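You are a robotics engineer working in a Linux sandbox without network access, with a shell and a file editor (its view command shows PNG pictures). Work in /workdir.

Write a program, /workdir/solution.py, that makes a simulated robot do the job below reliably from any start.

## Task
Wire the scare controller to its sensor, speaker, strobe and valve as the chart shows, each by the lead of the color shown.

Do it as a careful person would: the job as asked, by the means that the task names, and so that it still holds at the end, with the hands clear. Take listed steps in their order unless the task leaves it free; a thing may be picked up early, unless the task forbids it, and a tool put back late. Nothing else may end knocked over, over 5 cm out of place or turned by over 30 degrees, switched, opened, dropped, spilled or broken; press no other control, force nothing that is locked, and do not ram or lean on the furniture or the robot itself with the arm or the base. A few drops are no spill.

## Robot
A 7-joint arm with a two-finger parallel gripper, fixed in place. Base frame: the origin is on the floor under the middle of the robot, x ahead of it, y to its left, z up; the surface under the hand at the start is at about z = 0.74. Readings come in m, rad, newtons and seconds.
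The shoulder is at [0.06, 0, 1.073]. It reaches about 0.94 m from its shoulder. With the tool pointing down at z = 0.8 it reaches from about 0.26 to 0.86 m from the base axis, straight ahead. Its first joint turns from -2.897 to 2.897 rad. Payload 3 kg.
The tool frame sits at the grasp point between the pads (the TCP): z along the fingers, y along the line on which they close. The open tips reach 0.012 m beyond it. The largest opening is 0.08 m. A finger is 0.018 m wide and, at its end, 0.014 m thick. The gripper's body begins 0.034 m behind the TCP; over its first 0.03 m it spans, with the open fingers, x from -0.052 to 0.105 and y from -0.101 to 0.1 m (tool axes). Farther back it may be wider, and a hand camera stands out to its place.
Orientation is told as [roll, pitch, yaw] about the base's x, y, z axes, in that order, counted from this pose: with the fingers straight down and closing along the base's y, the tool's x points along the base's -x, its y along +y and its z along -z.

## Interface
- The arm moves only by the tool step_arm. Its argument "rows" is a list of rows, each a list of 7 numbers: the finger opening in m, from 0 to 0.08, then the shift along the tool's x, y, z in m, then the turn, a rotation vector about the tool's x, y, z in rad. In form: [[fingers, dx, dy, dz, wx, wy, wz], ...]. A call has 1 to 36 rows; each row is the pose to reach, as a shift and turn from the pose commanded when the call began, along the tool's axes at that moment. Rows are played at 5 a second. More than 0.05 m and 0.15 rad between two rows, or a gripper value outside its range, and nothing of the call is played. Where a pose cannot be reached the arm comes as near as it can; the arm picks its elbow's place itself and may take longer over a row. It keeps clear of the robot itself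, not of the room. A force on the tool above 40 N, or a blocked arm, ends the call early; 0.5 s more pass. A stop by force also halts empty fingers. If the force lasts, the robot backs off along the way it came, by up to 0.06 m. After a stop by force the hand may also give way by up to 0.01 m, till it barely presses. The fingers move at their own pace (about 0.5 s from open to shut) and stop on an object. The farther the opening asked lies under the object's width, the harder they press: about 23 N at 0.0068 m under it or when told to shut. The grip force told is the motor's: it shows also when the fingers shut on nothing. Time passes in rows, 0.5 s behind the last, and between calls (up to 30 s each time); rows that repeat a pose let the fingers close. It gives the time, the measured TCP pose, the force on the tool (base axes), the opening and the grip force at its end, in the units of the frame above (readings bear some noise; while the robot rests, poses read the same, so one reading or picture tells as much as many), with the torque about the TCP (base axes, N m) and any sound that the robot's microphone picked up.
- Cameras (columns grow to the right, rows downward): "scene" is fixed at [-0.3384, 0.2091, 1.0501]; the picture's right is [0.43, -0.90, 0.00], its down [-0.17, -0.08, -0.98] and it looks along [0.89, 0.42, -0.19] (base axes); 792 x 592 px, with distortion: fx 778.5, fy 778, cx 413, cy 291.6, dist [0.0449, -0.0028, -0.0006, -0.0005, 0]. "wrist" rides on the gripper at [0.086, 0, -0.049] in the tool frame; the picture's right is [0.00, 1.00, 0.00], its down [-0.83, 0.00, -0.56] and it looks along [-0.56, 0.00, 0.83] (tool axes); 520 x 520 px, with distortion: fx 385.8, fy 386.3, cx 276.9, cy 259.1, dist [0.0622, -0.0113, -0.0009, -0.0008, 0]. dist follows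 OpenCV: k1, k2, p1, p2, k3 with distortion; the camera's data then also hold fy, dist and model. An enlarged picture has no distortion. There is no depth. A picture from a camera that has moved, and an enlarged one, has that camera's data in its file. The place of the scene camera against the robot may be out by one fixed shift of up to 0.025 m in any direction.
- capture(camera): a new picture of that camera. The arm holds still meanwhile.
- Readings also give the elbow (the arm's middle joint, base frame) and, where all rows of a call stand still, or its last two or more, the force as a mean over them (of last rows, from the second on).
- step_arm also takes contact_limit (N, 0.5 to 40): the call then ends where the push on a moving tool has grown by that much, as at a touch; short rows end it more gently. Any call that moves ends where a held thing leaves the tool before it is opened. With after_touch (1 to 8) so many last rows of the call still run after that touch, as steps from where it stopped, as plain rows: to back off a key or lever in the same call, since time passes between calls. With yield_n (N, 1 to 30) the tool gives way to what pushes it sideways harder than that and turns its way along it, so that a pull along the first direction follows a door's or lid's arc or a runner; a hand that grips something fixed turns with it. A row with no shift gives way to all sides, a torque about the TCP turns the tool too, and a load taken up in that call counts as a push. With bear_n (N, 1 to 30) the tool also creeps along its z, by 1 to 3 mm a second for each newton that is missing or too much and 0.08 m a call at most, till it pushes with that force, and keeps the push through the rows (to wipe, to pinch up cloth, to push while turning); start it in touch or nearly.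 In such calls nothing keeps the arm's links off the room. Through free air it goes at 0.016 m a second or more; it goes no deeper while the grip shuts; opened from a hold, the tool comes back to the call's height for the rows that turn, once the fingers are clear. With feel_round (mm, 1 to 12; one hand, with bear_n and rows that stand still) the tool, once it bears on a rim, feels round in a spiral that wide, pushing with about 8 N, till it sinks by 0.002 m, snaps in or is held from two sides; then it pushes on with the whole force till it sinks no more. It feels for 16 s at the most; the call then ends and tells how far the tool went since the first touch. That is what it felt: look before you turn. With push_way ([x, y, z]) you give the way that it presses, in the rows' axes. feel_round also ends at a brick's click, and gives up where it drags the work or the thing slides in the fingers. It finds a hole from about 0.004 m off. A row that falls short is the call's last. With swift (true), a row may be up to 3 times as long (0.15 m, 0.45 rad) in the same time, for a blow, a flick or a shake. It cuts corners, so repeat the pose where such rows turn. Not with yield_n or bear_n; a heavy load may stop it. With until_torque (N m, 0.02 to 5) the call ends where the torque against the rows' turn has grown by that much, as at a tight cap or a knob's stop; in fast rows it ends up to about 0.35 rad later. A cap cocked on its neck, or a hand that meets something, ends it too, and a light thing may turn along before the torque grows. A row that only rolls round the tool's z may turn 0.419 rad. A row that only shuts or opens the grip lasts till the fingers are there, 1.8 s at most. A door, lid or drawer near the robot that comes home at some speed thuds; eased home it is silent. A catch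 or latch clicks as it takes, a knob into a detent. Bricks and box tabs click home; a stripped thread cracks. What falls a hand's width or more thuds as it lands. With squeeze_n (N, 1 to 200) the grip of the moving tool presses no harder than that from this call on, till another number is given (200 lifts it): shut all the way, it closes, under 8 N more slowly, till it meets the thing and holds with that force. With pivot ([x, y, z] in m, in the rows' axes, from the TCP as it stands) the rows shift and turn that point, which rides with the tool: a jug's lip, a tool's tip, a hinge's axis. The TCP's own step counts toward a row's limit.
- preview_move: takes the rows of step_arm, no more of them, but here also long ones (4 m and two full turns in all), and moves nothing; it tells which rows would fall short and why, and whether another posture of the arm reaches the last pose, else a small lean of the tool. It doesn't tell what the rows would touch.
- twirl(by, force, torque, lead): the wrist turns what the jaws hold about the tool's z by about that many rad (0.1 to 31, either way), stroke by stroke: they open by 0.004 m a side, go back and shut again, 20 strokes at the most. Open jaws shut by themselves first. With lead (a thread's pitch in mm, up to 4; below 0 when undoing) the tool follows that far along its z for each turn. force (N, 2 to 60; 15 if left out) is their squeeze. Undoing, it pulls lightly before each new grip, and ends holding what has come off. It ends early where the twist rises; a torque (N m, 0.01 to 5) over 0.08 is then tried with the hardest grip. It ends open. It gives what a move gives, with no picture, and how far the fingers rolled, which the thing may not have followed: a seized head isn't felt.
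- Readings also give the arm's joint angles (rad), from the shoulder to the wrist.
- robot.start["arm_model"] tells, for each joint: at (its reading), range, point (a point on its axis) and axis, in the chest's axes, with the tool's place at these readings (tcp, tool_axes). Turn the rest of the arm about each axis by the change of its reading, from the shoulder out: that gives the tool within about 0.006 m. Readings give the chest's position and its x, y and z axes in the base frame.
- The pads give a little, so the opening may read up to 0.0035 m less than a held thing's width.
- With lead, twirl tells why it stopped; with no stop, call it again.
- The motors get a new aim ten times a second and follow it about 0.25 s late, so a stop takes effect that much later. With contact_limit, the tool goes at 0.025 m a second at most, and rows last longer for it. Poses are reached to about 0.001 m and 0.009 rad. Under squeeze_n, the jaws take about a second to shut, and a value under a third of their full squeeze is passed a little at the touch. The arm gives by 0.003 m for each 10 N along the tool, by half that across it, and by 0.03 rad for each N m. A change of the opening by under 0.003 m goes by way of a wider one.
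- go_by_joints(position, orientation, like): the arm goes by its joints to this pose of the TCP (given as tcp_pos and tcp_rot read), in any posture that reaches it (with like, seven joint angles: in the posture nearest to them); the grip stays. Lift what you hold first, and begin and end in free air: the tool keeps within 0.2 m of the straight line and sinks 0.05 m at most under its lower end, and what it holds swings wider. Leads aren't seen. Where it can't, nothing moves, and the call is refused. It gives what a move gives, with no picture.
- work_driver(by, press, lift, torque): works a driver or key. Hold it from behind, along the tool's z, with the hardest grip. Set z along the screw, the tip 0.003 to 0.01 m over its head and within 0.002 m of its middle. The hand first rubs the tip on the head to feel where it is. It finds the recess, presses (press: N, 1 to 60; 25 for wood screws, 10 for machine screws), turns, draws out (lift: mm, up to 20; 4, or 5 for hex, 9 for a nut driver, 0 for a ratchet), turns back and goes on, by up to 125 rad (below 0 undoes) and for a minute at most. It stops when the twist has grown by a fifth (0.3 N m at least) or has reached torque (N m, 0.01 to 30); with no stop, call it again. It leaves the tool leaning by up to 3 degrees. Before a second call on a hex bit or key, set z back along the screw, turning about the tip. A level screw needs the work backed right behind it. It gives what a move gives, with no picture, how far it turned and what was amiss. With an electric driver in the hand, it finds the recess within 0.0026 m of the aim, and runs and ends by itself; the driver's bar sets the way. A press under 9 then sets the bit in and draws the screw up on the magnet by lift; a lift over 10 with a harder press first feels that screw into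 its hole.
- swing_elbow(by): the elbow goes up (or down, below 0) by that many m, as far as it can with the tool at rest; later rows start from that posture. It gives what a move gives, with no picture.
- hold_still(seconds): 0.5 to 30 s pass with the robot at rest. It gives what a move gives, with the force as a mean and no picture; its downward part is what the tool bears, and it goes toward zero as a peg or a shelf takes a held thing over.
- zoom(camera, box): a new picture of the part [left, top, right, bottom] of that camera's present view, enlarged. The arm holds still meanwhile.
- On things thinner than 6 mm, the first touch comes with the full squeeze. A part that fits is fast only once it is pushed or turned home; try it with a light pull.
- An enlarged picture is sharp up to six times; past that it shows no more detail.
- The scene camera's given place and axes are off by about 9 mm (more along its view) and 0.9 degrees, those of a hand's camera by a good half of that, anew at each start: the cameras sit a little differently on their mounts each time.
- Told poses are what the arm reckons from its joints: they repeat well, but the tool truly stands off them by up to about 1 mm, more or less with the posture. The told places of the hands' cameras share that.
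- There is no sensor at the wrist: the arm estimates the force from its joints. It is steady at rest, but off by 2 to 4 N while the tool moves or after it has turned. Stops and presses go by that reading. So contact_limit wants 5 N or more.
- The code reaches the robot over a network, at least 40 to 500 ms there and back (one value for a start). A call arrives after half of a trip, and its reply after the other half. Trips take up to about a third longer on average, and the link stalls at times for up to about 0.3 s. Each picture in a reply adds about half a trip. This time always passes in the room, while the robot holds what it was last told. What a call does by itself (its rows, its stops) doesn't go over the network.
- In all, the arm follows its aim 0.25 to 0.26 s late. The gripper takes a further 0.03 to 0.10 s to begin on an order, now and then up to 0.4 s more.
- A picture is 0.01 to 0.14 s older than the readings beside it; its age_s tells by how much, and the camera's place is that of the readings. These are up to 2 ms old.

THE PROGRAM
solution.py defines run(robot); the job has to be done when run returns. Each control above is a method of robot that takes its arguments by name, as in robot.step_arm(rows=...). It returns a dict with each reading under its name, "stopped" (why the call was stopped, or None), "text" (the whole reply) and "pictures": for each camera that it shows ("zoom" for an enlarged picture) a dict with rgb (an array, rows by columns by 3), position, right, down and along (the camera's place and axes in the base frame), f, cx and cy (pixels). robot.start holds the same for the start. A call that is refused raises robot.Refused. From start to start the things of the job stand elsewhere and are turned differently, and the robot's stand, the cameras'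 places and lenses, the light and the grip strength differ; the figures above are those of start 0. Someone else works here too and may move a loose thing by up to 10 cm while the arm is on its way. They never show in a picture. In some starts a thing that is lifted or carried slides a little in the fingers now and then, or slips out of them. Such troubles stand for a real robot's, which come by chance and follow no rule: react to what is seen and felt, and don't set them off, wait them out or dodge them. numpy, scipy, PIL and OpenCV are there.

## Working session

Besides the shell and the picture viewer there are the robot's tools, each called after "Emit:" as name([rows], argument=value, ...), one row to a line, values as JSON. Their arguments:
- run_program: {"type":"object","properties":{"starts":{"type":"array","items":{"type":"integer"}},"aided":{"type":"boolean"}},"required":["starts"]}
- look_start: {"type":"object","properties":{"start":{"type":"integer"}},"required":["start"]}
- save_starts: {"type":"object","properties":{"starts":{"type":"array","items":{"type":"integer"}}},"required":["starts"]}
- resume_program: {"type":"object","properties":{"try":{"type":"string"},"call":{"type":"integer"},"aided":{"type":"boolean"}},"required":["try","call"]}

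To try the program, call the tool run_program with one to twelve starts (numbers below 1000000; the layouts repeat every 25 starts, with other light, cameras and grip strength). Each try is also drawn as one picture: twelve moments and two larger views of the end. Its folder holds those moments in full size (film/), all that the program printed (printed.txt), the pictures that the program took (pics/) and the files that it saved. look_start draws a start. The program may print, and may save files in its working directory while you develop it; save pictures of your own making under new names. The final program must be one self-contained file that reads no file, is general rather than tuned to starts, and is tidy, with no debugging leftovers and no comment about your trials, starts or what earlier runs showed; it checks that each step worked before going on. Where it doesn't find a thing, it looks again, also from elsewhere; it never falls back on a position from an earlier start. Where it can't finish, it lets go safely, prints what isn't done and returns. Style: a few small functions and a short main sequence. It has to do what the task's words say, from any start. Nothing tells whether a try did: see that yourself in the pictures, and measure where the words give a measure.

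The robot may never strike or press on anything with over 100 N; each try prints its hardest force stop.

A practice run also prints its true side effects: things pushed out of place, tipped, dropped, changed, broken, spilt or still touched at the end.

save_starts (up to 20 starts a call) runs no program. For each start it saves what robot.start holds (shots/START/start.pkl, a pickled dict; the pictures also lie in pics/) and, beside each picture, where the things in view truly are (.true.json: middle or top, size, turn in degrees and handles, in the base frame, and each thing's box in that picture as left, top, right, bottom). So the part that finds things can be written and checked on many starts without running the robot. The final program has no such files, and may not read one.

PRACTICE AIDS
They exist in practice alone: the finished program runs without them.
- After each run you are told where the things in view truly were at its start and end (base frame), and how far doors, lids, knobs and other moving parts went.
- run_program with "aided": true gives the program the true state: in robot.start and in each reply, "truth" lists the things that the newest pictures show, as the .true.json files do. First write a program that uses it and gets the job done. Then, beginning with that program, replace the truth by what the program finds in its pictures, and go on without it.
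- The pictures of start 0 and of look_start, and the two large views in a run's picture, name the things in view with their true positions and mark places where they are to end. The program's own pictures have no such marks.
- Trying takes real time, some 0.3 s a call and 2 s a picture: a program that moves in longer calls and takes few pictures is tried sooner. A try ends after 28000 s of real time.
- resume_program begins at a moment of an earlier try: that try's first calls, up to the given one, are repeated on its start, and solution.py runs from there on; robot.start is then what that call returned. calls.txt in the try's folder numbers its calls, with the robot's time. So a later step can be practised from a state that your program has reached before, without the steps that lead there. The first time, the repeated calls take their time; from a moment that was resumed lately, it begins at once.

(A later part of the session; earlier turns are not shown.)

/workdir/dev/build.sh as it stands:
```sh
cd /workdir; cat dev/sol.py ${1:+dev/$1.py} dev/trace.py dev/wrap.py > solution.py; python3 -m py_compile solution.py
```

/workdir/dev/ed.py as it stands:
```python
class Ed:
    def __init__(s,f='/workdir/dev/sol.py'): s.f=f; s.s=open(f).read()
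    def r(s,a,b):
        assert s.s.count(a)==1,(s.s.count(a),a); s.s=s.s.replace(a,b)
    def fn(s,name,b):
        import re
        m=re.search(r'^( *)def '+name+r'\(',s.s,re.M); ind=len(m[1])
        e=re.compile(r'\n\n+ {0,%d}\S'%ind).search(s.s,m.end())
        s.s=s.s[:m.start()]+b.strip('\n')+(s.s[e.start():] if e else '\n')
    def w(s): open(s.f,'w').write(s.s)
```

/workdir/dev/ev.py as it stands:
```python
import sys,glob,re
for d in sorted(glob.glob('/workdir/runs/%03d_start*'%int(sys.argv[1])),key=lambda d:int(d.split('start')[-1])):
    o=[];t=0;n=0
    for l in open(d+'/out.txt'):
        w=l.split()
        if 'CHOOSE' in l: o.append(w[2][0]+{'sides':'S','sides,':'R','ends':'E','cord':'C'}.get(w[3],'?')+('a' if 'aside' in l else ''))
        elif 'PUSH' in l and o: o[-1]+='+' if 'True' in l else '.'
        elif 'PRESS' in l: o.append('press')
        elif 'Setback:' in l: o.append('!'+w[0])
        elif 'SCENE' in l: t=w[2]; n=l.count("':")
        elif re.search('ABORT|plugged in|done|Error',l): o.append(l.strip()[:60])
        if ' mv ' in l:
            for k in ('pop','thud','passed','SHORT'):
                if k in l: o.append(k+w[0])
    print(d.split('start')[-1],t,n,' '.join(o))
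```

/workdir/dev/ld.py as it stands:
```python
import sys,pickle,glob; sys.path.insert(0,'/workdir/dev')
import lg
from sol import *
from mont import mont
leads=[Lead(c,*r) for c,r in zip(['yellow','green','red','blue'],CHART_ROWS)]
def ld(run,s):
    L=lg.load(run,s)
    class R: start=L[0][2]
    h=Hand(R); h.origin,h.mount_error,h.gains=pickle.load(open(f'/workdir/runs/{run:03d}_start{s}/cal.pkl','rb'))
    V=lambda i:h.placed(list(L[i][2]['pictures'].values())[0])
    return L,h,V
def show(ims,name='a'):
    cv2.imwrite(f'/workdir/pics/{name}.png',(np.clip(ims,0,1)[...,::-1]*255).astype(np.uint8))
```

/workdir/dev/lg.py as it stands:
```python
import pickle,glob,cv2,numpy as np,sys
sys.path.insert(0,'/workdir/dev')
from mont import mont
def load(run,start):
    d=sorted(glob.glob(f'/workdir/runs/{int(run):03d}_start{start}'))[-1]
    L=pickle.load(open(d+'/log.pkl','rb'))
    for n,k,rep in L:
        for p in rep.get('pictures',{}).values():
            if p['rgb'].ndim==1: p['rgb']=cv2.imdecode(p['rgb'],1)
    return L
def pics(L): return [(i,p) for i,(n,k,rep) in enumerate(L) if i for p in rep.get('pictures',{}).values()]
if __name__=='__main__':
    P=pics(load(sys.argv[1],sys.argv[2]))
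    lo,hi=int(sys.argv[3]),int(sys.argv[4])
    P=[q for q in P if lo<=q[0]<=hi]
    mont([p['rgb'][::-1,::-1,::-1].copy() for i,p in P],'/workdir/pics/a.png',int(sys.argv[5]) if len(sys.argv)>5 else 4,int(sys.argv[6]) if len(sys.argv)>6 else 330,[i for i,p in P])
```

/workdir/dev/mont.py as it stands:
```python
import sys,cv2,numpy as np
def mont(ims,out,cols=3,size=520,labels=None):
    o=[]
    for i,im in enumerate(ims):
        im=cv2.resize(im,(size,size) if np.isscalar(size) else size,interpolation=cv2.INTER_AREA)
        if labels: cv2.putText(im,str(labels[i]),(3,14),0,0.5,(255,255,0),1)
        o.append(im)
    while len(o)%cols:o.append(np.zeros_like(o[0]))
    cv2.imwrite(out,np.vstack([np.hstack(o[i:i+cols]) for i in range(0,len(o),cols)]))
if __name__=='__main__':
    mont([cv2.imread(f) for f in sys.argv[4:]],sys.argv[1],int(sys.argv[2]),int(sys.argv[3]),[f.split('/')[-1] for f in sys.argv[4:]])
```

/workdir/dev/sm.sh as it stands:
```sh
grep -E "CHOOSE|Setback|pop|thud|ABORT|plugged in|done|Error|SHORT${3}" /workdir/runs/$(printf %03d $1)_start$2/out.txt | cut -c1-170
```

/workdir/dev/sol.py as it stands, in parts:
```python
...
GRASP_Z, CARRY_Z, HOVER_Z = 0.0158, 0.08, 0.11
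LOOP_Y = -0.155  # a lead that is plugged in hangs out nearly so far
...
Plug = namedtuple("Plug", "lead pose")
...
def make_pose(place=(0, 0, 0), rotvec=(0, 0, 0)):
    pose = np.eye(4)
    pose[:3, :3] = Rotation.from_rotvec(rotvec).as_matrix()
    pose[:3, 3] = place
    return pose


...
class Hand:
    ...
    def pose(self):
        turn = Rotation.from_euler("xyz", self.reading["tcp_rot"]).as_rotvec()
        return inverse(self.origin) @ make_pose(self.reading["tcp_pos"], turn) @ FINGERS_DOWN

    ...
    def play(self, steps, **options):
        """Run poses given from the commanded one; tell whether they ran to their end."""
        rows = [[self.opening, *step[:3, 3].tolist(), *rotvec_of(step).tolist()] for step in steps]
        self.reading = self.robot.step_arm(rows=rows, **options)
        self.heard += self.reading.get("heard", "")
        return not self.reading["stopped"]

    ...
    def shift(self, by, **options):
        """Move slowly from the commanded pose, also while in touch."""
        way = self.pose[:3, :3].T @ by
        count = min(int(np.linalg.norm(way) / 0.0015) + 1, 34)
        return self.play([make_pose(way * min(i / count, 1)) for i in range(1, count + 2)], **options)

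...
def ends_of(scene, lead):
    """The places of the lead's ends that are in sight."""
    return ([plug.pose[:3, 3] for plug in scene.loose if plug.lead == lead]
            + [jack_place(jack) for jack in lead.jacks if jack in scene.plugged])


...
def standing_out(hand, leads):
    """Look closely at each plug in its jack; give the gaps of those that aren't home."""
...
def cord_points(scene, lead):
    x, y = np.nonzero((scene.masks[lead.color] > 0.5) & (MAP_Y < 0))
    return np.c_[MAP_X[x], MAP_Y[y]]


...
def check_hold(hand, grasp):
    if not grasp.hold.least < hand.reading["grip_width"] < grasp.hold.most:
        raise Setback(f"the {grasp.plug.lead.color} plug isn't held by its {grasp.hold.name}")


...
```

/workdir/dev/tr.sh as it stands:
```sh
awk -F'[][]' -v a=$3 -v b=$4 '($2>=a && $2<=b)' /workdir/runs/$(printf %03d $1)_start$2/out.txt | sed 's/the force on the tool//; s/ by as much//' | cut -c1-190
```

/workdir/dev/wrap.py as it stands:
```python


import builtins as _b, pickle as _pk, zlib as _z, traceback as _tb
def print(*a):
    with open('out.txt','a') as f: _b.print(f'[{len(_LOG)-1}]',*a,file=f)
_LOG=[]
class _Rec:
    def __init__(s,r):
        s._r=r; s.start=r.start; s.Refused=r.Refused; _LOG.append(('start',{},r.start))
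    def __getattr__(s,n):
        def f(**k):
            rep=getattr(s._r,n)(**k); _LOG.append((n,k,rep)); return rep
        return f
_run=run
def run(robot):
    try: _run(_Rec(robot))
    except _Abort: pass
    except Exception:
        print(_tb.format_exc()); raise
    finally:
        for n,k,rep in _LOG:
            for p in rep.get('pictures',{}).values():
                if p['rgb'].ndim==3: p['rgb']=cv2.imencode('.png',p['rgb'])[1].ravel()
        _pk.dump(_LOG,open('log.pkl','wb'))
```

```bash
cd /workdir/dev && python3 ev.py 18; sh sm.sh 18 37 '|passed' | head -20; sh sm.sh 18 34 '|passed' | head
```

```text
24 t=573 8 gEa gEa rSa rSa ![81] rSa ![90] rEa bE bE bS+ bS+ yS+ yS+ rS+ rS+ gS+ gS+ [329] All four leads are plugged in.
26 t=732 8 ySa bSa bSa gEa gSa rS+ rC rC rS+ bE bR bS+ bE bS+ yS+ yS+ gS...+ gS+ [414] All four leads are plugged in.
27 t=560 8 gEa rSa rSa bE bE bS+ bS+ gS+ gS+ yS+ yS+ rS+ rS+ [290] All four leads are plugged in.
28 t=803 8 ySa ySa gEa gEa bE gSa bS+ bS+ gS+ gC pop[196] gS+ bE bC bS+ bS+ yS+ yS+ rS+ rS+ [400] All four leads are plugged in.
34 t=570 8 gEa gEa ![50] gSa rSa bEa yS passed[116]+ yS+ rS+ rS+ bS+ bS+ gS+ gS+ press. [320] All four leads are plugged in.
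35 t=513 8 gEa gEa bE bE bS+ bS+ gS+ gS+ yS+ yS+ rS+ rS+ [267] All four leads are plugged in.
37 t=622 6 ySa bSa bSa gE gS+ gS+ yS+ yS+ rS+ rE passed[205] thud[206] rS+ ![250] ![262] ![274] ![286] ![298] ![310] ![322] ![334] [346] ABORT
38 t=499 8 ySa gEa gSa bE bE bS+ bS+ gS+ gS+ yS+ yS+ rS+ rS+ [294] All four leads are plugged in.
41 t=580 8 rSa rEa bSa bEa gE gE gS+ gS+ bS+ bS+ rS+ rS+ yS+ yS+ press. [338] All four leads are plugged in.
42 t=580 8 bSa bSa yEa ySa gE gE gS+ gS+ rS+ rS+ yS+ yS+ bS+ bS+ [315] All four leads are plugged in.
45 t=590 8 ySa ySa gEa gSa bE bE bS+ bS+ gS+ gS+ rS+ rE rS+ yS+ yS+ [327] All four leads are plugged in.
46 t=695 8 bSa ySa ySa rEa rSa gE gE gS+ gS+ yS+ yS+ rS.+ rS+ bS+ bS+ [374] All four leads are plugged in.
[24] CHOOSE yellow sides [ 101. -159.   16.] yaw -0 cost -3.68 aside [1, 2, 1, 1]
[42] CHOOSE blue sides [-157. -122.   16.] yaw 180 cost -3.51 aside [1, 2, 1, 1]
[59] CHOOSE blue sides [  77. -129.   16.] yaw 20 cost -3.75 aside [2, 1, 2, 1]
[78] CHOOSE green ends [-87. -79.  22.] yaw 80 cost -2.64 room [1, 1, 1, 1]
[96] CHOOSE green sides [ 205. -105.   16.] yaw 10 cost -0.99 SPEAKER [1, 1, 1, 1]
[115] CHOOSE green sides [-126. -138.   16.] yaw 170 cost -0.51 AUDIO [1, 1, 1, 1]
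[135] CHOOSE yellow sides [-230. -181.   16.] yaw 180 cost -1.23 SENSOR [1, 1, 1, 1]
[156] CHOOSE yellow sides [  26. -177.   16.] yaw -0 cost -0.20 TRIG [1, 1, 1, 1]
[177] CHOOSE red sides [-180. -196.   16.] yaw 180 cost -0.96 STROBE [1, 1, 1, 1]
[199] CHOOSE red ends [ 119. -198.   22.] yaw -116 cost 0.86 room [2, 1, 1, 1]
[205]    mv [ 119.7 -203.4   23.3] yaw -122 row 1: the force on the tool passed its limit at  F [-0.5, -0.2, 0.3] w 0.0271  
[206]    mv [ 119.9 -203.    60.2] yaw -122  F [1.1, 1.4, -1.6] w 0.0246 thud, thud 
[224] CHOOSE red sides [  48. -184.   16.] yaw 20 cost -0.51 OUT 1 [2, 1, 1, 1]
[250] Setback: no loose plug can be taken
[262] Setback: no loose plug can be taken
[274] Setback: no loose plug can be taken
[286] Setback: no loose plug can be taken
[298] Setback: no loose plug can be taken
[310] Setback: no loose plug can be taken
[322] Setback: no loose plug can be taken
[25] CHOOSE green ends [148. -53.  22.] yaw 90 cost -2.46 aside [3, 1, 2, 2]
[44] CHOOSE green ends [-130.  -81.   22.] yaw 98 cost -1.39 aside [3, 1, 3, 3]
[50] Setback: the green plug isn't held by its ends
[57] CHOOSE green sides [-135.  -75.   16.] yaw 120 cost -3.59 aside [4, 1, 2, 3]
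[75] CHOOSE red sides [ 112. -155.   16.] yaw 10 cost -3.30 aside [3, 1, 1, 2]
[93] CHOOSE blue ends [-121. -149.   22.] yaw -88 cost -2.40 aside [3, 1, 1, 1]
[110] CHOOSE yellow sides [-127. -175.   16.] yaw 180 cost -1.31 SENSOR [2, 1, 2, 1]
[116]    mv [-126.6 -174.3   19.2] yaw 177 row 2: the force on the tool passed its limit at  F [-0.3, -0.9, 3.7] w 0.012  
[131] CHOOSE yellow sides [  42. -168.   16.] yaw -0 cost -0.05 TRIG [2, 1, 3, 1]
[153] CHOOSE red sides [-278. -161.   16.] yaw -170 cost -0.89 STROBE [2, 1, 3, 1]
```

```bash
cd /workdir/dev && sh tr.sh 18 37 198 208; echo; sh tr.sh 18 34 109 118; echo; sh sm.sh 17 10 '|passed' | grep -B1 passed; grep -h "passed" ../runs/01[2378]_*/out.txt | cut -c1-160
```

```text
[199] SCENE t=381 r(117,-202,-10) b(105,-218,0) b(-255,-217,-170) {'AUDIO': 0, 'SENSOR': 0, 'SPEAKER': 0, 'STROBE': 0, 'TRIG': 0}
[199] CHOOSE red ends [ 119. -198.   22.] yaw -116 cost 0.86 room [2, 1, 1, 1]
[200]    mv [ 118.7 -197.7  109.7] yaw -116  F [-3.3, 1.5, 1.4] w 0.04  
[201]   fit red [ 117.  -207.6    6. ] hd -15 d [ 1.  -5.5 -0.5] [-8.5  2.6 -5.1]
[202]    mv [ 119.8 -207.5   48.6] yaw -121  F [-0.9, 1.1, 0.7] w 0.04  
[203]    mv [ 119.3 -202.8   38.8] yaw -121  F [-2.1, -1.4, 0.1] w 0.04  
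[204]    mv [ 120.  -203.4   22. ] yaw -122  F [0.3, 0.3, 1.6] w 0.04  
[205]    mv [ 119.7 -203.4   23.3] yaw -122 row 1:  passed its limit at  F [-0.5, -0.2, 0.3] w 0.0271  
[206]    mv [ 119.9 -203.    60.2] yaw -122  F [1.1, 1.4, -1.6] w 0.0246 thud, thud 
[207]    mv [  51.1 -175.4   59.7] yaw -107  F [2.1, -1.4, 0.3] w 0.0246  
[208]    mv [  51.5 -179.2   50. ] yaw -106  F [1.1, -0.4, 1.4] w 0.0246  

[110] SCENE t=200 y(227,-135,0) y(-132,-175,180) g(175,-215,0) g(-188,-230,180) r(-269,-161,180) r(90,-207,-10) b(125,-180,10) b(-235,-199,170) {}
[110] CHOOSE yellow sides [-127. -175.   16.] yaw 180 cost -1.31 SENSOR [2, 1, 2, 1]
[111]    mv [-126.8 -173.7  110. ] yaw -180  F [0.5, -1.0, -1.1] w 0.0241  
[112]   fit yellow [-132.7 -175.2    5.5] hd 177 d [ 0.7  0.2 -1. ] [-0.7  1.6 -2.6]
[113]    mv [-127.2 -180.    42.1] yaw 177  F [0.8, -0.8, -0.7] w 0.0241  
[114]    mv [-128.5 -175.3   31.8] yaw 177  F [-0.8, -0.1, -0.7] w 0.0241  
[115]    mv [-127.1 -174.8   15.4] yaw 177  F [0.2, 0.6, 1.3] w 0.0241  
[116]    mv [-126.6 -174.3   19.2] yaw 177 row 2:  passed its limit at  F [-0.3, -0.9, 3.7] w 0.012  
[117]    mv [-111.6 -174.4   80.1] yaw 177  F [0.9, -0.2, 0.1] w 0.0122  
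[118]    mv [-245.8  -81.5   79.9] yaw 90  F [0.5, 0.5, 1.1] w 0.0122  

[77] CHOOSE blue ends [100. -19.  22.] yaw 92 cost -2.23 room [1, 1, 2, 1]
[80]    mv [100.9 -14.1  51.6] yaw 87 row 5: the force on the tool passed its limit at  F [-2.4, 1.0, -3.0] w 0.0395  
[80] Setback: stopped in row 5: the force on the tool passed its limit at 40 N (the readings are from after the stop); the commanded pose is now the measured one
[297]    mv [ 259.2 -106.3   14. ] yaw 22 row 15: the force on the tool passed its limit at F [-2.5, -1.4, 0.0] w 0.0259  
[260]    mv [-43.5 -92.6  14.8] yaw 126 row 14: the force on the tool passed its limit at F [-0.1, -0.8, -1.3] w 0.0261  
[80]    mv [100.9 -14.1  51.6] yaw 87 row 5: the force on the tool passed its limit at  F [-2.4, 1.0, -3.0] w 0.0395  
[80] Setback: stopped in row 5: the force on the tool passed its limit at 40 N (the readings are from after the stop); the commanded pose is now the measured on
[116]    mv [-126.6 -174.3   19.2] yaw 177 row 2: the force on the tool passed its limit at  F [-0.3, -0.9, 3.7] w 0.012  
[205]    mv [ 119.7 -203.4   23.3] yaw -122 row 1: the force on the tool passed its limit at  F [-0.5, -0.2, 0.3] w 0.0271  
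```

```bash
cd /workdir && ls runs/018_start37; grep -il "hardest" runs/018_start37/*.txt; grep -ih "hardest" runs/01[78]_*/*.txt | sort | uniq -c | head; cd dev; python3 - <<'E'
from ld import *
L,h,V=ld(18,37)
print(L[205][2]['text'])
L,h,V=ld(18,34)
print(L[116][2]['text'])
E
python3 pm.py 18:37:201,199 18:34:112 3 400 2>&1 | tail -2; cat pm.py
```

```text
cal.pkl
calls.txt
film
film.png
log.pkl
out.txt
pics
printed.txt
solution.py
t: 397.4
tcp_pos: [0.3344, 0.3887, 0.7632]
tcp_rot: [0.004, -0.315, -2.124]
force: [-0.5, -0.2, 0.3]
mean force: [-0.42, 0.19, 3.47]
wrist_torque: [0.24, 0.05, -0.28]
grip_width: 0.0271
finger_force: 41.2
joint angles: [1.157, 0.525, -0.183, 2.217, 0.119, 0.724, -3.278]
elbow: [0.166, 0.203, 1.3059]
joints allow a turn about the tool's z of: [5.934, -1.047]
chest position: [0.0, -0.0, 1.073]
chest axes: [[1.0, 0.0, 0.0], [0.0, 1.0, 0.0], [0.0, 0.0, 1.0]]
stops so far: 1, the hardest at 40 N
stopped in row 1: the force on the tool passed its limit at 40 N (the readings are from after the stop); the commanded pose is now the measured one
t: 214.9
tcp_pos: [0.0882, 0.5157, 0.7595]
tcp_rot: [0.005, -0.313, 3.093]
force: [-0.3, -0.9, 3.7]
mean force: [0.09, -0.25, 5.99]
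wrist_torque: [0.03, -0.07, -0.17]
grip_width: 0.012
finger_force: 33.0
joint angles: [1.332, 0.543, 0.148, 2.244, 0.569, 0.449, -2.159]
elbow: [0.103, 0.229, 1.302]
joints allow a turn about the tool's z of: [4.538, -2.618]
chest position: [0.0, 0.0001, 1.073]
chest axes: [[1.0, 0.0, 0.0], [0.0, 1.0, 0.0001], [0.0, -0.0001, 1.0]]
stops so far: 1, the hardest at 40 N
stopped in row 2: the force on the tool passed its limit at 40 N (the readings are from after the stop); the commanded pose is now the measured one
                                   ~~~^^^^^^^^^^^^^
ValueError: invalid literal for int() with base 10: '18:34:112'
import sys; sys.path.insert(0,'/workdir/dev')
import lg
from mont import mont
ims=[];lab=[];last=None
for a in sys.argv[1].split(','):
    p=a.split(':')
    if len(p)==3: run,s=int(p[0]),int(p[1])
    if len(p)==2: s=int(p[0])
    if (run,s)!=last: A=lg.pics(lg.load(run,s)); last=(run,s)
    i,q=min(A,key=lambda q:abs(q[0]-int(p[-1])))
    ims.append(q['rgb'][::-1,::-1,::-1].copy()); lab.append(f'{s}:{i}')
mont(ims,'/workdir/pics/a.png',int(sys.argv[2]) if len(sys.argv)>2 else 4,int(sys.argv[3]) if len(sys.argv)>3 else 260,lab)
```

```bash
cd /workdir/dev && python3 - <<'E'
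from ed import *
e=Ed()
e.fn('grip','''
    def grip(self, opening, force=200):
        self.opening = opening
        self.play([np.eye(4)] * 3, squeeze_n=force)
        return self.reading["grip_width"]
''')
e.r('''    if hand.grip(0) > grasp.hold.most:  # another cord is caught: pass over it
        hand.grip(grasp.hold.opening)
        hand.shift((0, 0, 0.0035))
        hand.grip(0)
    check_hold(hand, grasp)
''','''    if hand.grip(0, GENTLE) > grasp.hold.most:  # another cord is caught: pass over it
        hand.grip(grasp.hold.opening)
        hand.shift((0, 0, 0.0035))
        hand.grip(0, GENTLE)
    check_hold(hand, grasp)
    hand.grip(0)
    check_hold(hand, grasp)
''')
e.r('''GRASP_Z, CARRY_Z''','''GENTLE = 5  # newtons; a full squeeze would flick away a second plug between the fingers
GRASP_Z, CARRY_Z''')
e.r('np.arange(-0.22, LOOP_Y - 0.01 if aside else -0.115, 0.01)','np.arange(-0.215, LOOP_Y - 0.015 if aside else -0.12, 0.01)')
e.fn('other_end','''
def hidden_end(scene, lead):
    """Where the second plug is likely to be: at the last that shows of the cord."""
    points = cord_points(scene, lead)
    distances = np.linalg.norm(points - ends_of(scene, lead)[0][:2], axis=1)
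    return np.append(points[np.argmax(distances * (distances < 0.38))], 0)


def other_end(scene, plug):
    ends = ends_of(scene, plug.lead)
    if len(ends) == 1:
        ends.append(hidden_end(scene, plug.lead))
    return max(ends, key=lambda end: np.linalg.norm(end - plug.pose[:3, 3]))
''')
e.r('''    ends, points = ends_of(scene, lead), cord_points(scene, lead)
    if len(ends) == 1:  # the other plug is hidden, somewhere past the last that shows of the cord
        distances = np.linalg.norm(points - ends[0][:2], axis=1)
        hidden = Plug(lead, make_pose((*points[np.argmax(distances * (distances < 0.38))], 0)))
''','''    if len(ends_of(scene, lead)) == 1:
        hidden = Plug(lead, make_pose(hidden_end(scene, lead)))
''')
e.r('''    print('GAPS', {k: round(float(v) * 1000, 1) for k, v in gaps.items()})
    return {jack: gap for jack, gap in gaps.items() if gap > 0.0012}''','''    return gaps''')
e.r('''def standing_out(hand, leads):
    """Look closely at each plug in its jack; give the gaps of those that aren't home."""''','''def measure_gaps(hand, leads):
    """Look closely at each plug in its jack; give how far each stands out."""''')
e.r('gaps = standing_out(hand, leads)','gaps = {jack: gap for jack, gap in measure_gaps(hand, leads).items() if gap > 0.00105}')
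e.w()
E
cat >> trace.py <<'E'
_mg=measure_gaps
def measure_gaps(hand,leads):
    g=_mg(hand,leads); print('GAPS',{k:round(float(v)*1000,1) for k,v in g.items()}); return g
E
cp sol.py sol_v5.py; cd ..; sh dev/build.sh
```

```text
(no output)
```

Emit:
run_program(starts=[50,54,55,56,57,58,61,62,64,65,68,69])

```text
start 50: the program ran to its end; ended at 498 s after 284 calls; force stops 0; side effects: none; picture: runs/019_start50/film.png
truly, at the start (base frame, m): yellow lead middle [0.399, 0.471, 0.743]; yellow plug middle [0.216, 0.473, 0.746], turned -24.0 degrees; yellow plug middle [0.582, 0.469, 0.746], turned 6.0 degrees; green lead middle [0.406, 0.6, 0.743]; green plug middle [0.224, 0.625, 0.746], turned 1.0 degrees; green plug middle [0.587, 0.575, 0.746], turned 10.0 degrees; red lead middle [0.483, 0.442, 0.743]; red plug middle [0.302, 0.448, 0.746], turned -5.0 degrees; red plug middle [0.663, 0.436, 0.746], turned -21.0 degrees; blue lead middle [0.426, 0.541, 0.743]; blue plug middle [0.246, 0.545, 0.746], turned 16.0 degrees; blue plug middle [0.607, 0.537, 0.746], turned 2.0 degrees; knurled bezel middle [-0.07, 0.495, 0.753], turned 90.0 degrees; scrap tray middle [0.045, 0.57, 0.752], turned 0.0 degrees
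truly, at the end (base frame, m): yellow lead middle [0.259, 0.541, 0.759]; yellow plug middle [0.17, 0.629, 0.776], turned 175.0 degrees; yellow plug middle [0.355, 0.629, 0.776], turned -81.0 degrees; green lead middle [0.483, 0.54, 0.757]; green plug middle [0.395, 0.629, 0.776], turned 94.0 degrees; green plug middle [0.565, 0.629, 0.776], turned -49.0 degrees; red lead middle [0.346, 0.538, 0.76]; red plug middle [0.265, 0.627, 0.776], turned 153.0 degrees; red plug middle [0.435, 0.627, 0.776], turned -88.0 degrees; blue lead middle [0.571, 0.541, 0.761]; blue plug middle [0.475, 0.627, 0.776], turned 133.0 degrees; blue plug middle [0.66, 0.627, 0.776], turned -179.0 degrees; wiring chart middle [0.369, 0.885, 0.873], turned -13.0 degrees

start 54: the program ran to its end; ended at 624 s after 345 calls; force stops 0; side effects: none; picture: runs/019_start54/film.png
truly, at the start (base frame, m): yellow lead middle [0.286, 0.537, 0.743]; yellow plug middle [0.104, 0.543, 0.746], turned -161.0 degrees; yellow plug middle [0.469, 0.533, 0.746], turned 0.0 degrees; green lead middle [0.297, 0.665, 0.743]; green plug middle [0.114, 0.655, 0.746], turned 12.0 degrees; green plug middle [0.48, 0.676, 0.746], turned 21.0 degrees; red lead middle [0.408, 0.523, 0.744]; red plug middle [0.229, 0.549, 0.747], turned -9.0 degrees; red plug middle [0.588, 0.505, 0.746], turned -43.0 degrees; blue lead middle [0.212, 0.598, 0.743]; blue plug middle [0.032, 0.608, 0.746], turned 14.0 degrees; blue plug middle [0.393, 0.588, 0.746], turned 0.0 degrees
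truly, at the end (base frame, m): yellow lead middle [0.109, 0.591, 0.758]; yellow plug middle [0.02, 0.679, 0.776], turned 135.0 degrees; yellow plug middle [0.205, 0.679, 0.776], turned -135.0 degrees; green lead middle [0.332, 0.59, 0.757]; green plug middle [0.245, 0.679, 0.776], turned 130.0 degrees; green plug middle [0.415, 0.679, 0.776], turned -71.0 degrees; red lead middle [0.196, 0.588, 0.76]; red plug middle [0.115, 0.677, 0.776], turned 153.0 degrees; red plug middle [0.285, 0.677, 0.776], turned -91.0 degrees; blue lead middle [0.42, 0.591, 0.76]; blue plug middle [0.325, 0.677, 0.776], turned 12.0 degrees; blue plug middle [0.51, 0.677, 0.776], turned -138.0 degrees; wiring chart middle [0.384, 0.932, 0.873], turned -6.0 degrees

start 55: the program ran to its end; ended at 625 s after 345 calls; force stops 0; side effects: none; picture: runs/019_start55/film.png
truly, at the start (base frame, m): yellow lead middle [0.264, 0.474, 0.743]; yellow plug middle [0.081, 0.48, 0.746], turned -25.0 degrees; yellow plug middle [0.447, 0.468, 0.746], turned 5.0 degrees; green lead middle [0.3, 0.623, 0.743]; green plug middle [0.117, 0.624, 0.746], turned 8.0 degrees; green plug middle [0.483, 0.622, 0.746], turned 18.0 degrees; red lead middle [0.197, 0.521, 0.743]; red plug middle [0.02, 0.56, 0.746], turned 55.0 degrees; red plug middle [0.374, 0.487, 0.746], turned -106.0 degrees; blue lead middle [0.31, 0.53, 0.743]; blue plug middle [0.13, 0.543, 0.746], turned 12.0 degrees; blue plug middle [0.49, 0.517, 0.746], turned 1.0 degrees
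truly, at the end (base frame, m): yellow lead middle [0.059, 0.541, 0.759]; yellow plug middle [-0.03, 0.629, 0.776], turned 138.0 degrees; yellow plug middle [0.155, 0.629, 0.776], turned 103.0 degrees; green lead middle [0.283, 0.54, 0.757]; green plug middle [0.195, 0.629, 0.776], turned 178.0 degrees; green plug middle [0.365, 0.629, 0.776], turned -32.0 degrees; red lead middle [0.146, 0.538, 0.76]; red plug middle [0.065, 0.627, 0.776], turned 168.0 degrees; red plug middle [0.235, 0.627, 0.776], turned -114.0 degrees; blue lead middle [0.371, 0.54, 0.76]; blue plug middle [0.275, 0.627, 0.776], turned -158.0 degrees; blue plug middle [0.46, 0.627, 0.776], turned -83.0 degrees; wiring chart middle [0.297, 0.884, 0.873], turned -5.0 degrees

start 56: the program ran to its end; ended at 584 s after 330 calls; force stops 1, the hardest at 40 N; side effects: none; picture: runs/019_start56/film.png
truly, at the start (base frame, m): yellow lead middle [0.226, 0.599, 0.743]; yellow plug middle [0.043, 0.6, 0.746], turned -9.0 degrees; yellow plug middle [0.408, 0.617, 0.746], turned 40.0 degrees; green lead middle [0.409, 0.558, 0.743]; green plug middle [0.228, 0.529, 0.749], turned 97.0 degrees; green plug middle [0.591, 0.565, 0.746], turned -72.0 degrees; red lead middle [0.409, 0.438, 0.743]; red plug middle [0.588, 0.463, 0.746], turned -11.0 degrees; blue lead middle [0.279, 0.529, 0.743]; blue plug middle [0.099, 0.544, 0.746], turned 13.0 degrees; blue plug middle [0.459, 0.515, 0.746], turned -8.0 degrees
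truly, at the end (base frame, m): yellow lead middle [0.16, 0.541, 0.759]; yellow plug middle [0.07, 0.629, 0.776], turned 90.0 degrees; green lead middle [0.383, 0.539, 0.758]; green plug middle [0.295, 0.629, 0.776], turned 82.0 degrees; green plug middle [0.465, 0.629, 0.776], turned -89.0 degrees; red lead middle [0.246, 0.538, 0.76]; red plug middle [0.165, 0.627, 0.776], turned 132.0 degrees; red plug middle [0.335, 0.627, 0.776], turned -30.0 degrees; blue lead middle [0.47, 0.541, 0.758]; blue plug middle [0.375, 0.627, 0.776], turned 117.0 degrees; blue plug middle [0.56, 0.627, 0.776], turned -23.0 degrees; wiring chart middle [0.371, 0.93, 0.873], turned 7.0 degrees

start 57: the program ran to its end; ended at 531 s after 302 calls; force stops 0; side effects: none; picture: runs/019_start57/film.png
truly, at the start (base frame, m): yellow lead middle [0.323, 0.545, 0.743]; yellow plug middle [0.141, 0.552, 0.746], turned -35.0 degrees; yellow plug middle [0.507, 0.541, 0.746], turned -15.0 degrees; green lead middle [0.316, 0.601, 0.744]; green plug middle [0.134, 0.593, 0.746], turned 7.0 degrees; green plug middle [0.494, 0.575, 0.746], turned 29.0 degrees; red lead middle [0.206, 0.489, 0.743]; red plug middle [0.025, 0.487, 0.746], turned -2.0 degrees; red plug middle [0.386, 0.492, 0.746], turned -19.0 degrees; blue lead middle [0.238, 0.606, 0.743]; blue plug middle [0.066, 0.635, 0.746], turned -21.0 degrees; blue plug middle [0.407, 0.554, 0.746], turned 37.0 degrees; scrap tray middle [-0.105, 0.62, 0.752], turned 0.0 degrees
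truly, at the end (base frame, m): yellow lead middle [0.11, 0.591, 0.759]; yellow plug middle [0.02, 0.679, 0.776], turned 148.0 degrees; yellow plug middle [0.205, 0.679, 0.776], turned -19.0 degrees; green lead middle [0.333, 0.589, 0.759]; green plug middle [0.245, 0.679, 0.776], turned 128.0 degrees; green plug middle [0.415, 0.679, 0.776], turned -125.0 degrees; red lead middle [0.197, 0.588, 0.761]; red plug middle [0.115, 0.677, 0.776], turned 115.0 degrees; red plug middle [0.285, 0.677, 0.776], turned -65.0 degrees; blue lead middle [0.42, 0.591, 0.759]; blue plug middle [0.325, 0.677, 0.776], turned -73.0 degrees; blue plug middle [0.51, 0.677, 0.776], turned -41.0 degrees; wiring chart middle [0.361, 0.917, 0.873], turned 0.0 degrees

start 58: the program ran to its end; ended at 650 s after 309 calls; force stops 0; side effects: none; picture: runs/019_start58/film.png
truly, at the start (base frame, m): yellow lead middle [0.211, 0.413, 0.743]; yellow plug middle [0.029, 0.398, 0.746], turned -9.0 degrees; yellow plug middle [0.393, 0.425, 0.746], turned 6.0 degrees; green lead middle [0.282, 0.534, 0.743]; green plug middle [0.099, 0.547, 0.746], turned 5.0 degrees; green plug middle [0.464, 0.521, 0.746], turned 14.0 degrees; red lead middle [0.395, 0.388, 0.743]; red plug middle [0.215, 0.375, 0.746], turned -37.0 degrees; red plug middle [0.575, 0.38, 0.746], turned -73.0 degrees; blue lead middle [0.367, 0.455, 0.743]; blue plug middle [0.186, 0.446, 0.746], turned 20.0 degrees; blue plug middle [0.547, 0.464, 0.746], turned 6.0 degrees; scrap tray middle [-0.105, 0.52, 0.752], turned 0.0 degrees; knurled bezel middle [-0.22, 0.445, 0.753], turned 90.0 degrees
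truly, at the end (base frame, m): yellow lead middle [0.109, 0.491, 0.759]; yellow plug middle [0.02, 0.579, 0.776], turned 58.0 degrees; green lead middle [0.333, 0.49, 0.757]; green plug middle [0.245, 0.579, 0.776], turned 129.0 degrees; green plug middle [0.415, 0.579, 0.776], turned -61.0 degrees; red lead middle [0.196, 0.488, 0.761]; red plug middle [0.115, 0.577, 0.776], turned -143.0 degrees; red plug middle [0.285, 0.577, 0.776], turned -67.0 degrees; blue lead middle [0.421, 0.491, 0.76]; blue plug middle [0.325, 0.577, 0.776], turned 70.0 degrees; blue plug middle [0.51, 0.577, 0.776], turned -89.0 degrees; wiring chart middle [0.233, 0.872, 0.873], turned 8.0 degrees

start 61: the program ran to its end; ended at 592 s after 299 calls; force stops 0; side effects: none; picture: runs/019_start61/film.png
truly, at the start (base frame, m): yellow lead middle [0.418, 0.547, 0.743]; yellow plug middle [0.236, 0.524, 0.746], turned -16.0 degrees; yellow plug middle [0.599, 0.571, 0.746], turned 14.0 degrees; green lead middle [0.269, 0.628, 0.743]; green plug middle [0.09, 0.589, 0.746], turned 26.0 degrees; green plug middle [0.449, 0.661, 0.746], turned 56.0 degrees; red lead middle [0.379, 0.513, 0.743]; red plug middle [0.2, 0.489, 0.746], turned 5.0 degrees; red plug middle [0.558, 0.537, 0.746], turned -12.0 degrees; blue lead middle [0.241, 0.627, 0.744]; blue plug middle [0.071, 0.685, 0.746], turned -137.0 degrees; blue plug middle [0.413, 0.574, 0.746], turned 142.0 degrees
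truly, at the end (base frame, m): yellow lead middle [0.21, 0.591, 0.758]; yellow plug middle [0.12, 0.679, 0.776], turned 127.0 degrees; yellow plug middle [0.305, 0.679, 0.776], turned -90.0 degrees; green lead middle [0.433, 0.59, 0.757]; green plug middle [0.345, 0.679, 0.776], turned 115.0 degrees; green plug middle [0.515, 0.679, 0.776], turned -93.0 degrees; red lead middle [0.297, 0.588, 0.76]; red plug middle [0.215, 0.677, 0.776], turned 114.0 degrees; red plug middle [0.385, 0.677, 0.776], turned -84.0 degrees; blue lead middle [0.52, 0.59, 0.763]; blue plug middle [0.425, 0.677, 0.776], turned 114.0 degrees; blue plug middle [0.61, 0.677, 0.776], turned 177.0 degrees; wiring chart middle [0.455, 0.979, 0.873], turned 1.0 degrees

start 62: the program ran to its end; ended at 750 s after 332 calls; force stops 0; side effects: none; picture: runs/019_start62/film.png
truly, at the start (base frame, m): yellow lead middle [0.141, 0.42, 0.743]; yellow plug middle [-0.042, 0.408, 0.746], turned -19.0 degrees; yellow plug middle [0.323, 0.432, 0.746], turned 11.0 degrees; green lead middle [0.31, 0.5, 0.743]; green plug middle [0.127, 0.516, 0.746], turned 5.0 degrees; green plug middle [0.492, 0.485, 0.746], turned 19.0 degrees; red lead middle [0.211, 0.386, 0.743]; red plug middle [0.03, 0.394, 0.746], turned -6.0 degrees; red plug middle [0.391, 0.377, 0.746], turned -22.0 degrees; blue lead middle [0.235, 0.473, 0.743]; blue plug middle [0.054, 0.467, 0.746], turned 22.0 degrees; blue plug middle [0.415, 0.479, 0.746], turned -2.0 degrees
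truly, at the end (base frame, m): yellow lead middle [0.059, 0.491, 0.758]; yellow plug middle [-0.03, 0.579, 0.776], turned 143.0 degrees; yellow plug middle [0.155, 0.579, 0.776], turned 20.0 degrees; green lead middle [0.283, 0.49, 0.757]; green plug middle [0.195, 0.579, 0.776], turned 44.0 degrees; green plug middle [0.365, 0.579, 0.776], turned -97.0 degrees; red lead middle [0.146, 0.488, 0.76]; red plug middle [0.065, 0.577, 0.776], turned 82.0 degrees; red plug middle [0.235, 0.577, 0.776], turned -102.0 degrees; blue lead middle [0.37, 0.491, 0.76]; blue plug middle [0.275, 0.577, 0.776], turned 108.0 degrees; blue plug middle [0.46, 0.577, 0.776], turned -120.0 degrees; wiring chart middle [0.175, 0.884, 0.873], turned 20.0 degrees

start 64: the program ran to its end; ended at 503 s after 262 calls; force stops 0; side effects: none; picture: runs/019_start64/film.png
truly, at the start (base frame, m): yellow lead middle [0.178, 0.412, 0.743]; yellow plug middle [-0.004, 0.395, 0.746], turned -17.0 degrees; yellow plug middle [0.36, 0.43, 0.746], turned 13.0 degrees; green lead middle [0.367, 0.542, 0.743]; green plug middle [0.186, 0.512, 0.747], turned 12.0 degrees; green plug middle [0.548, 0.57, 0.746], turned 103.0 degrees; red lead middle [0.265, 0.377, 0.743]; red plug middle [0.084, 0.362, 0.746], turned 2.0 degrees; red plug middle [0.445, 0.392, 0.746], turned -15.0 degrees; blue lead middle [0.273, 0.503, 0.743]; blue plug middle [0.096, 0.534, 0.746], turned -7.0 degrees; blue plug middle [0.451, 0.469, 0.746], turned -2.0 degrees; scrap tray middle [-0.105, 0.52, 0.752], turned 0.0 degrees
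truly, at the end (base frame, m): yellow lead middle [0.109, 0.491, 0.758]; yellow plug middle [0.02, 0.579, 0.776], turned 164.0 degrees; yellow plug middle [0.205, 0.579, 0.776], turned -111.0 degrees; green lead middle [0.333, 0.489, 0.758]; green plug middle [0.245, 0.579, 0.776], turned 115.0 degrees; green plug middle [0.415, 0.579, 0.776], turned -75.0 degrees; red lead middle [0.196, 0.488, 0.76]; red plug middle [0.115, 0.577, 0.776], turned 105.0 degrees; red plug middle [0.285, 0.577, 0.776], turned -63.0 degrees; blue lead middle [0.42, 0.491, 0.758]; blue plug middle [0.325, 0.577, 0.776], turned 156.0 degrees; blue plug middle [0.51, 0.577, 0.776], turned -67.0 degrees; wiring chart middle [0.395, 0.864, 0.873], turned -2.0 degrees

start 65: the program ran to its end; ended at 482 s after 266 calls; force stops 0; side effects: none; picture: runs/019_start65/film.png
truly, at the start (base frame, m): yellow lead middle [0.151, 0.439, 0.743]; yellow plug middle [-0.03, 0.464, 0.746], turned -28.0 degrees; yellow plug middle [0.332, 0.412, 0.746], turned -16.0 degrees; green lead middle [0.339, 0.583, 0.743]; green plug middle [0.158, 0.551, 0.747], turned 10.0 degrees; green plug middle [0.519, 0.615, 0.746], turned 35.0 degrees; red lead middle [0.276, 0.453, 0.744]; red plug middle [0.098, 0.422, 0.746], turned -4.0 degrees; red plug middle [0.455, 0.48, 0.746], turned 34.0 degrees; blue lead middle [0.224, 0.552, 0.743]; blue plug middle [0.045, 0.577, 0.746], turned 7.0 degrees; blue plug middle [0.403, 0.527, 0.746], turned 1.0 degrees
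truly, at the end (base frame, m): yellow lead middle [0.059, 0.541, 0.762]; yellow plug middle [-0.03, 0.629, 0.776], turned 115.0 degrees; yellow plug middle [0.155, 0.629, 0.776], turned 114.0 degrees; green lead middle [0.283, 0.539, 0.76]; green plug middle [0.195, 0.629, 0.776], turned 101.0 degrees; green plug middle [0.365, 0.629, 0.776], turned -92.0 degrees; red lead middle [0.146, 0.539, 0.758]; red plug middle [0.065, 0.627, 0.776], turned -108.0 degrees; red plug middle [0.235, 0.627, 0.776], turned -114.0 degrees; blue lead middle [0.37, 0.541, 0.758]; blue plug middle [0.275, 0.627, 0.776], turned -120.0 degrees; blue plug middle [0.46, 0.627, 0.776], turned -88.0 degrees; wiring chart middle [0.286, 0.936, 0.873], turned -1.0 degrees

start 68: the program ran to its end; ended at 549 s after 275 calls; force stops 0; side effects: none; picture: runs/019_start68/film.png
truly, at the start (base frame, m): yellow lead middle [0.259, 0.494, 0.743]; yellow plug middle [0.078, 0.471, 0.746], turned -95.0 degrees; yellow plug middle [0.441, 0.517, 0.746], turned 55.0 degrees; green lead middle [0.395, 0.641, 0.743]; green plug middle [0.216, 0.68, 0.746], turned -3.0 degrees; green plug middle [0.574, 0.603, 0.746], turned 6.0 degrees; red lead middle [0.401, 0.502, 0.743]; red plug middle [0.222, 0.504, 0.747], turned -9.0 degrees; red plug middle [0.582, 0.514, 0.746], turned 74.0 degrees; blue lead middle [0.249, 0.545, 0.743]; blue plug middle [0.071, 0.515, 0.746], turned 27.0 degrees; blue plug middle [0.428, 0.574, 0.746], turned 13.0 degrees; scrap tray middle [-0.055, 0.62, 0.752], turned 0.0 degrees
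truly, at the end (base frame, m): yellow lead middle [0.16, 0.591, 0.761]; yellow plug middle [0.07, 0.679, 0.776], turned 108.0 degrees; yellow plug middle [0.255, 0.679, 0.776], turned -8.0 degrees; green lead middle [0.382, 0.589, 0.757]; green plug middle [0.295, 0.679, 0.776], turned 91.0 degrees; green plug middle [0.465, 0.679, 0.776], turned -52.0 degrees; red lead middle [0.247, 0.589, 0.759]; red plug middle [0.165, 0.677, 0.776], turned 108.0 degrees; red plug middle [0.335, 0.677, 0.776], turned -170.0 degrees; blue lead middle [0.47, 0.591, 0.76]; blue plug middle [0.375, 0.677, 0.776], turned 35.0 degrees; blue plug middle [0.56, 0.677, 0.776], turned -76.0 degrees; wiring chart middle [0.273, 0.962, 0.873], turned -15.0 degrees

start 69: the program ran to its end; ended at 515 s after 264 calls; force stops 0; side effects: none; picture: runs/019_start69/film.png
truly, at the start (base frame, m): yellow lead middle [0.267, 0.49, 0.744]; yellow plug middle [0.086, 0.472, 0.746], turned -77.0 degrees; yellow plug middle [0.447, 0.509, 0.746], turned 78.0 degrees; green lead middle [0.347, 0.595, 0.743]; green plug middle [0.17, 0.619, 0.746], turned -1.0 degrees; green plug middle [0.518, 0.535, 0.746], turned -8.0 degrees; red lead middle [0.334, 0.484, 0.743]; red plug middle [0.154, 0.491, 0.746], turned -10.0 degrees; red plug middle [0.514, 0.483, 0.746], turned -11.0 degrees; blue lead middle [0.281, 0.575, 0.744]; blue plug middle [0.101, 0.56, 0.746], turned 141.0 degrees; blue plug middle [0.461, 0.596, 0.747], turned 7.0 degrees
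truly, at the end (base frame, m): yellow lead middle [0.16, 0.591, 0.758]; yellow plug middle [0.07, 0.679, 0.776], turned 165.0 degrees; yellow plug middle [0.255, 0.679, 0.776], turned -46.0 degrees; green lead middle [0.383, 0.59, 0.757]; green plug middle [0.295, 0.679, 0.776], turned 55.0 degrees; green plug middle [0.465, 0.679, 0.776], turned -22.0 degrees; red lead middle [0.248, 0.588, 0.76]; red plug middle [0.165, 0.677, 0.776], turned 152.0 degrees; red plug middle [0.335, 0.677, 0.776], turned 50.0 degrees; blue lead middle [0.471, 0.59, 0.76]; blue plug middle [0.375, 0.677, 0.776], turned 70.0 degrees; blue plug middle [0.56, 0.677, 0.776], turned -40.0 degrees; wiring chart middle [0.372, 0.951, 0.873], turned 9.0 degrees
```

```bash
cd /workdir/dev; python3 ev.py 19; grep -h GAPS ../runs/019_*/out.txt | sed "s/'[A-Z 12]*': //g"
```

```text
50 t=484 8 bSa bSa gE gE gS+ gS+ yS+ yS+ rS+ rS+ bS+ bS+ [284] All four leads are plugged in.
54 t=609 8 rSa ySa ySa bEa bEa gE gE gS+ gS+ bS+ bS+ yS+ yS+ rS+ rS+ [345] All four leads are plugged in.
55 t=610 8 rSa rSa bSa bSa gE gE gS+ gE gS+ yS+ yS+ rS+ rS+ bS+ bS+ [345] All four leads are plugged in.
56 t=570 8 gSa gEa passed[47] ![47] gSa bSa bSa yE yE yS+ yS+ bS+ bS+ gS+ gS+ rS+ rS+ [330] All four leads are plugged in.
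57 t=517 8 ySa ySa gSa gSa bE bS+ bS+ yS+ yS+ gS+ gS+ rS+ rS+ [302] All four leads are plugged in.
58 t=629 8 bSa bSa gE gE gS+ gS+ yS+ yS+ bS+ bS ![219] bS+ rS+ rS+ [309] All four leads are plugged in.
61 t=574 8 rSa ySa bSa bSa gE gS+ gS+ yS+ yS+ bS+ bS+ rS+ rS+ [299] All four leads are plugged in.
62 t=727 8 ySa bSa bSa gE gS+ gS+ yS+ yS+ rS+ rS ![213] rS ![229] rR rS+ bS+ bS+ [332] All four leads are plugged in.
64 t=486 8 gEa gEa bE bS+ bS+ gS+ gS+ yS+ yS+ rS+ rS+ [262] All four leads are plugged in.
65 t=467 8 gEa gSa bE bS+ bS+ rS+ rS+ gS+ gS+ yS+ yS+ [266] All four leads are plugged in.
68 t=529 8 bSa gE gE gS+ gS+ bS+ bS+ rS+ rE rS+ yS+ yS+ [275] All four leads are plugged in.
69 t=496 8 bSa bSa gE gS+ gS+ bS+ bS+ yS+ yS+ rS+ rS+ [264] All four leads are plugged in.
[284] GAPS {0.0, 0.0, 0.3, 0.3, 0.0, 0.2, 0.2, 0.3}
[345] GAPS {-0.1, -0.2, -0.4, -0.1, 0.3, -0.2, 0.2, 0.3}
[345] GAPS {0.2, 0.0, -0.1, 0.2, 0.1, 0.2, 0.1, 0.5}
[330] GAPS {-0.1, 0.2, 0.0, 0.4, 0.4, 0.2, 0.6, 0.6}
[302] GAPS {-0.1, 0.1, 0.3, -0.2, 0.2, 0.2, 1.0, 0.5}
[309] GAPS {0.5, 0.0, 0.1, 0.1, 0.0, 0.3, 0.2, 0.1}
[299] GAPS {-0.4, -0.1, -0.5, -0.1, 0.1, -0.2, -0.1, 0.1}
[332] GAPS {0.2, -0.1, -0.2, -0.1, 0.0, 0.1, -0.1, 0.0}
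[262] GAPS {-0.2, -0.2, -0.3, 0.0, 0.1, -0.3, 0.0, 0.4}
[266] GAPS {0.0, -0.3, 0.2, 0.2, 0.5, 0.4, 0.2, 0.6}
[275] GAPS {0.1, 0.0, 0.1, 0.1, -0.2, 0.2, 0.2, 0.4}
[264] GAPS {0.3, 0.4, 0.0, 0.2, 0.1, 0.5, 0.2, -0.1}
```

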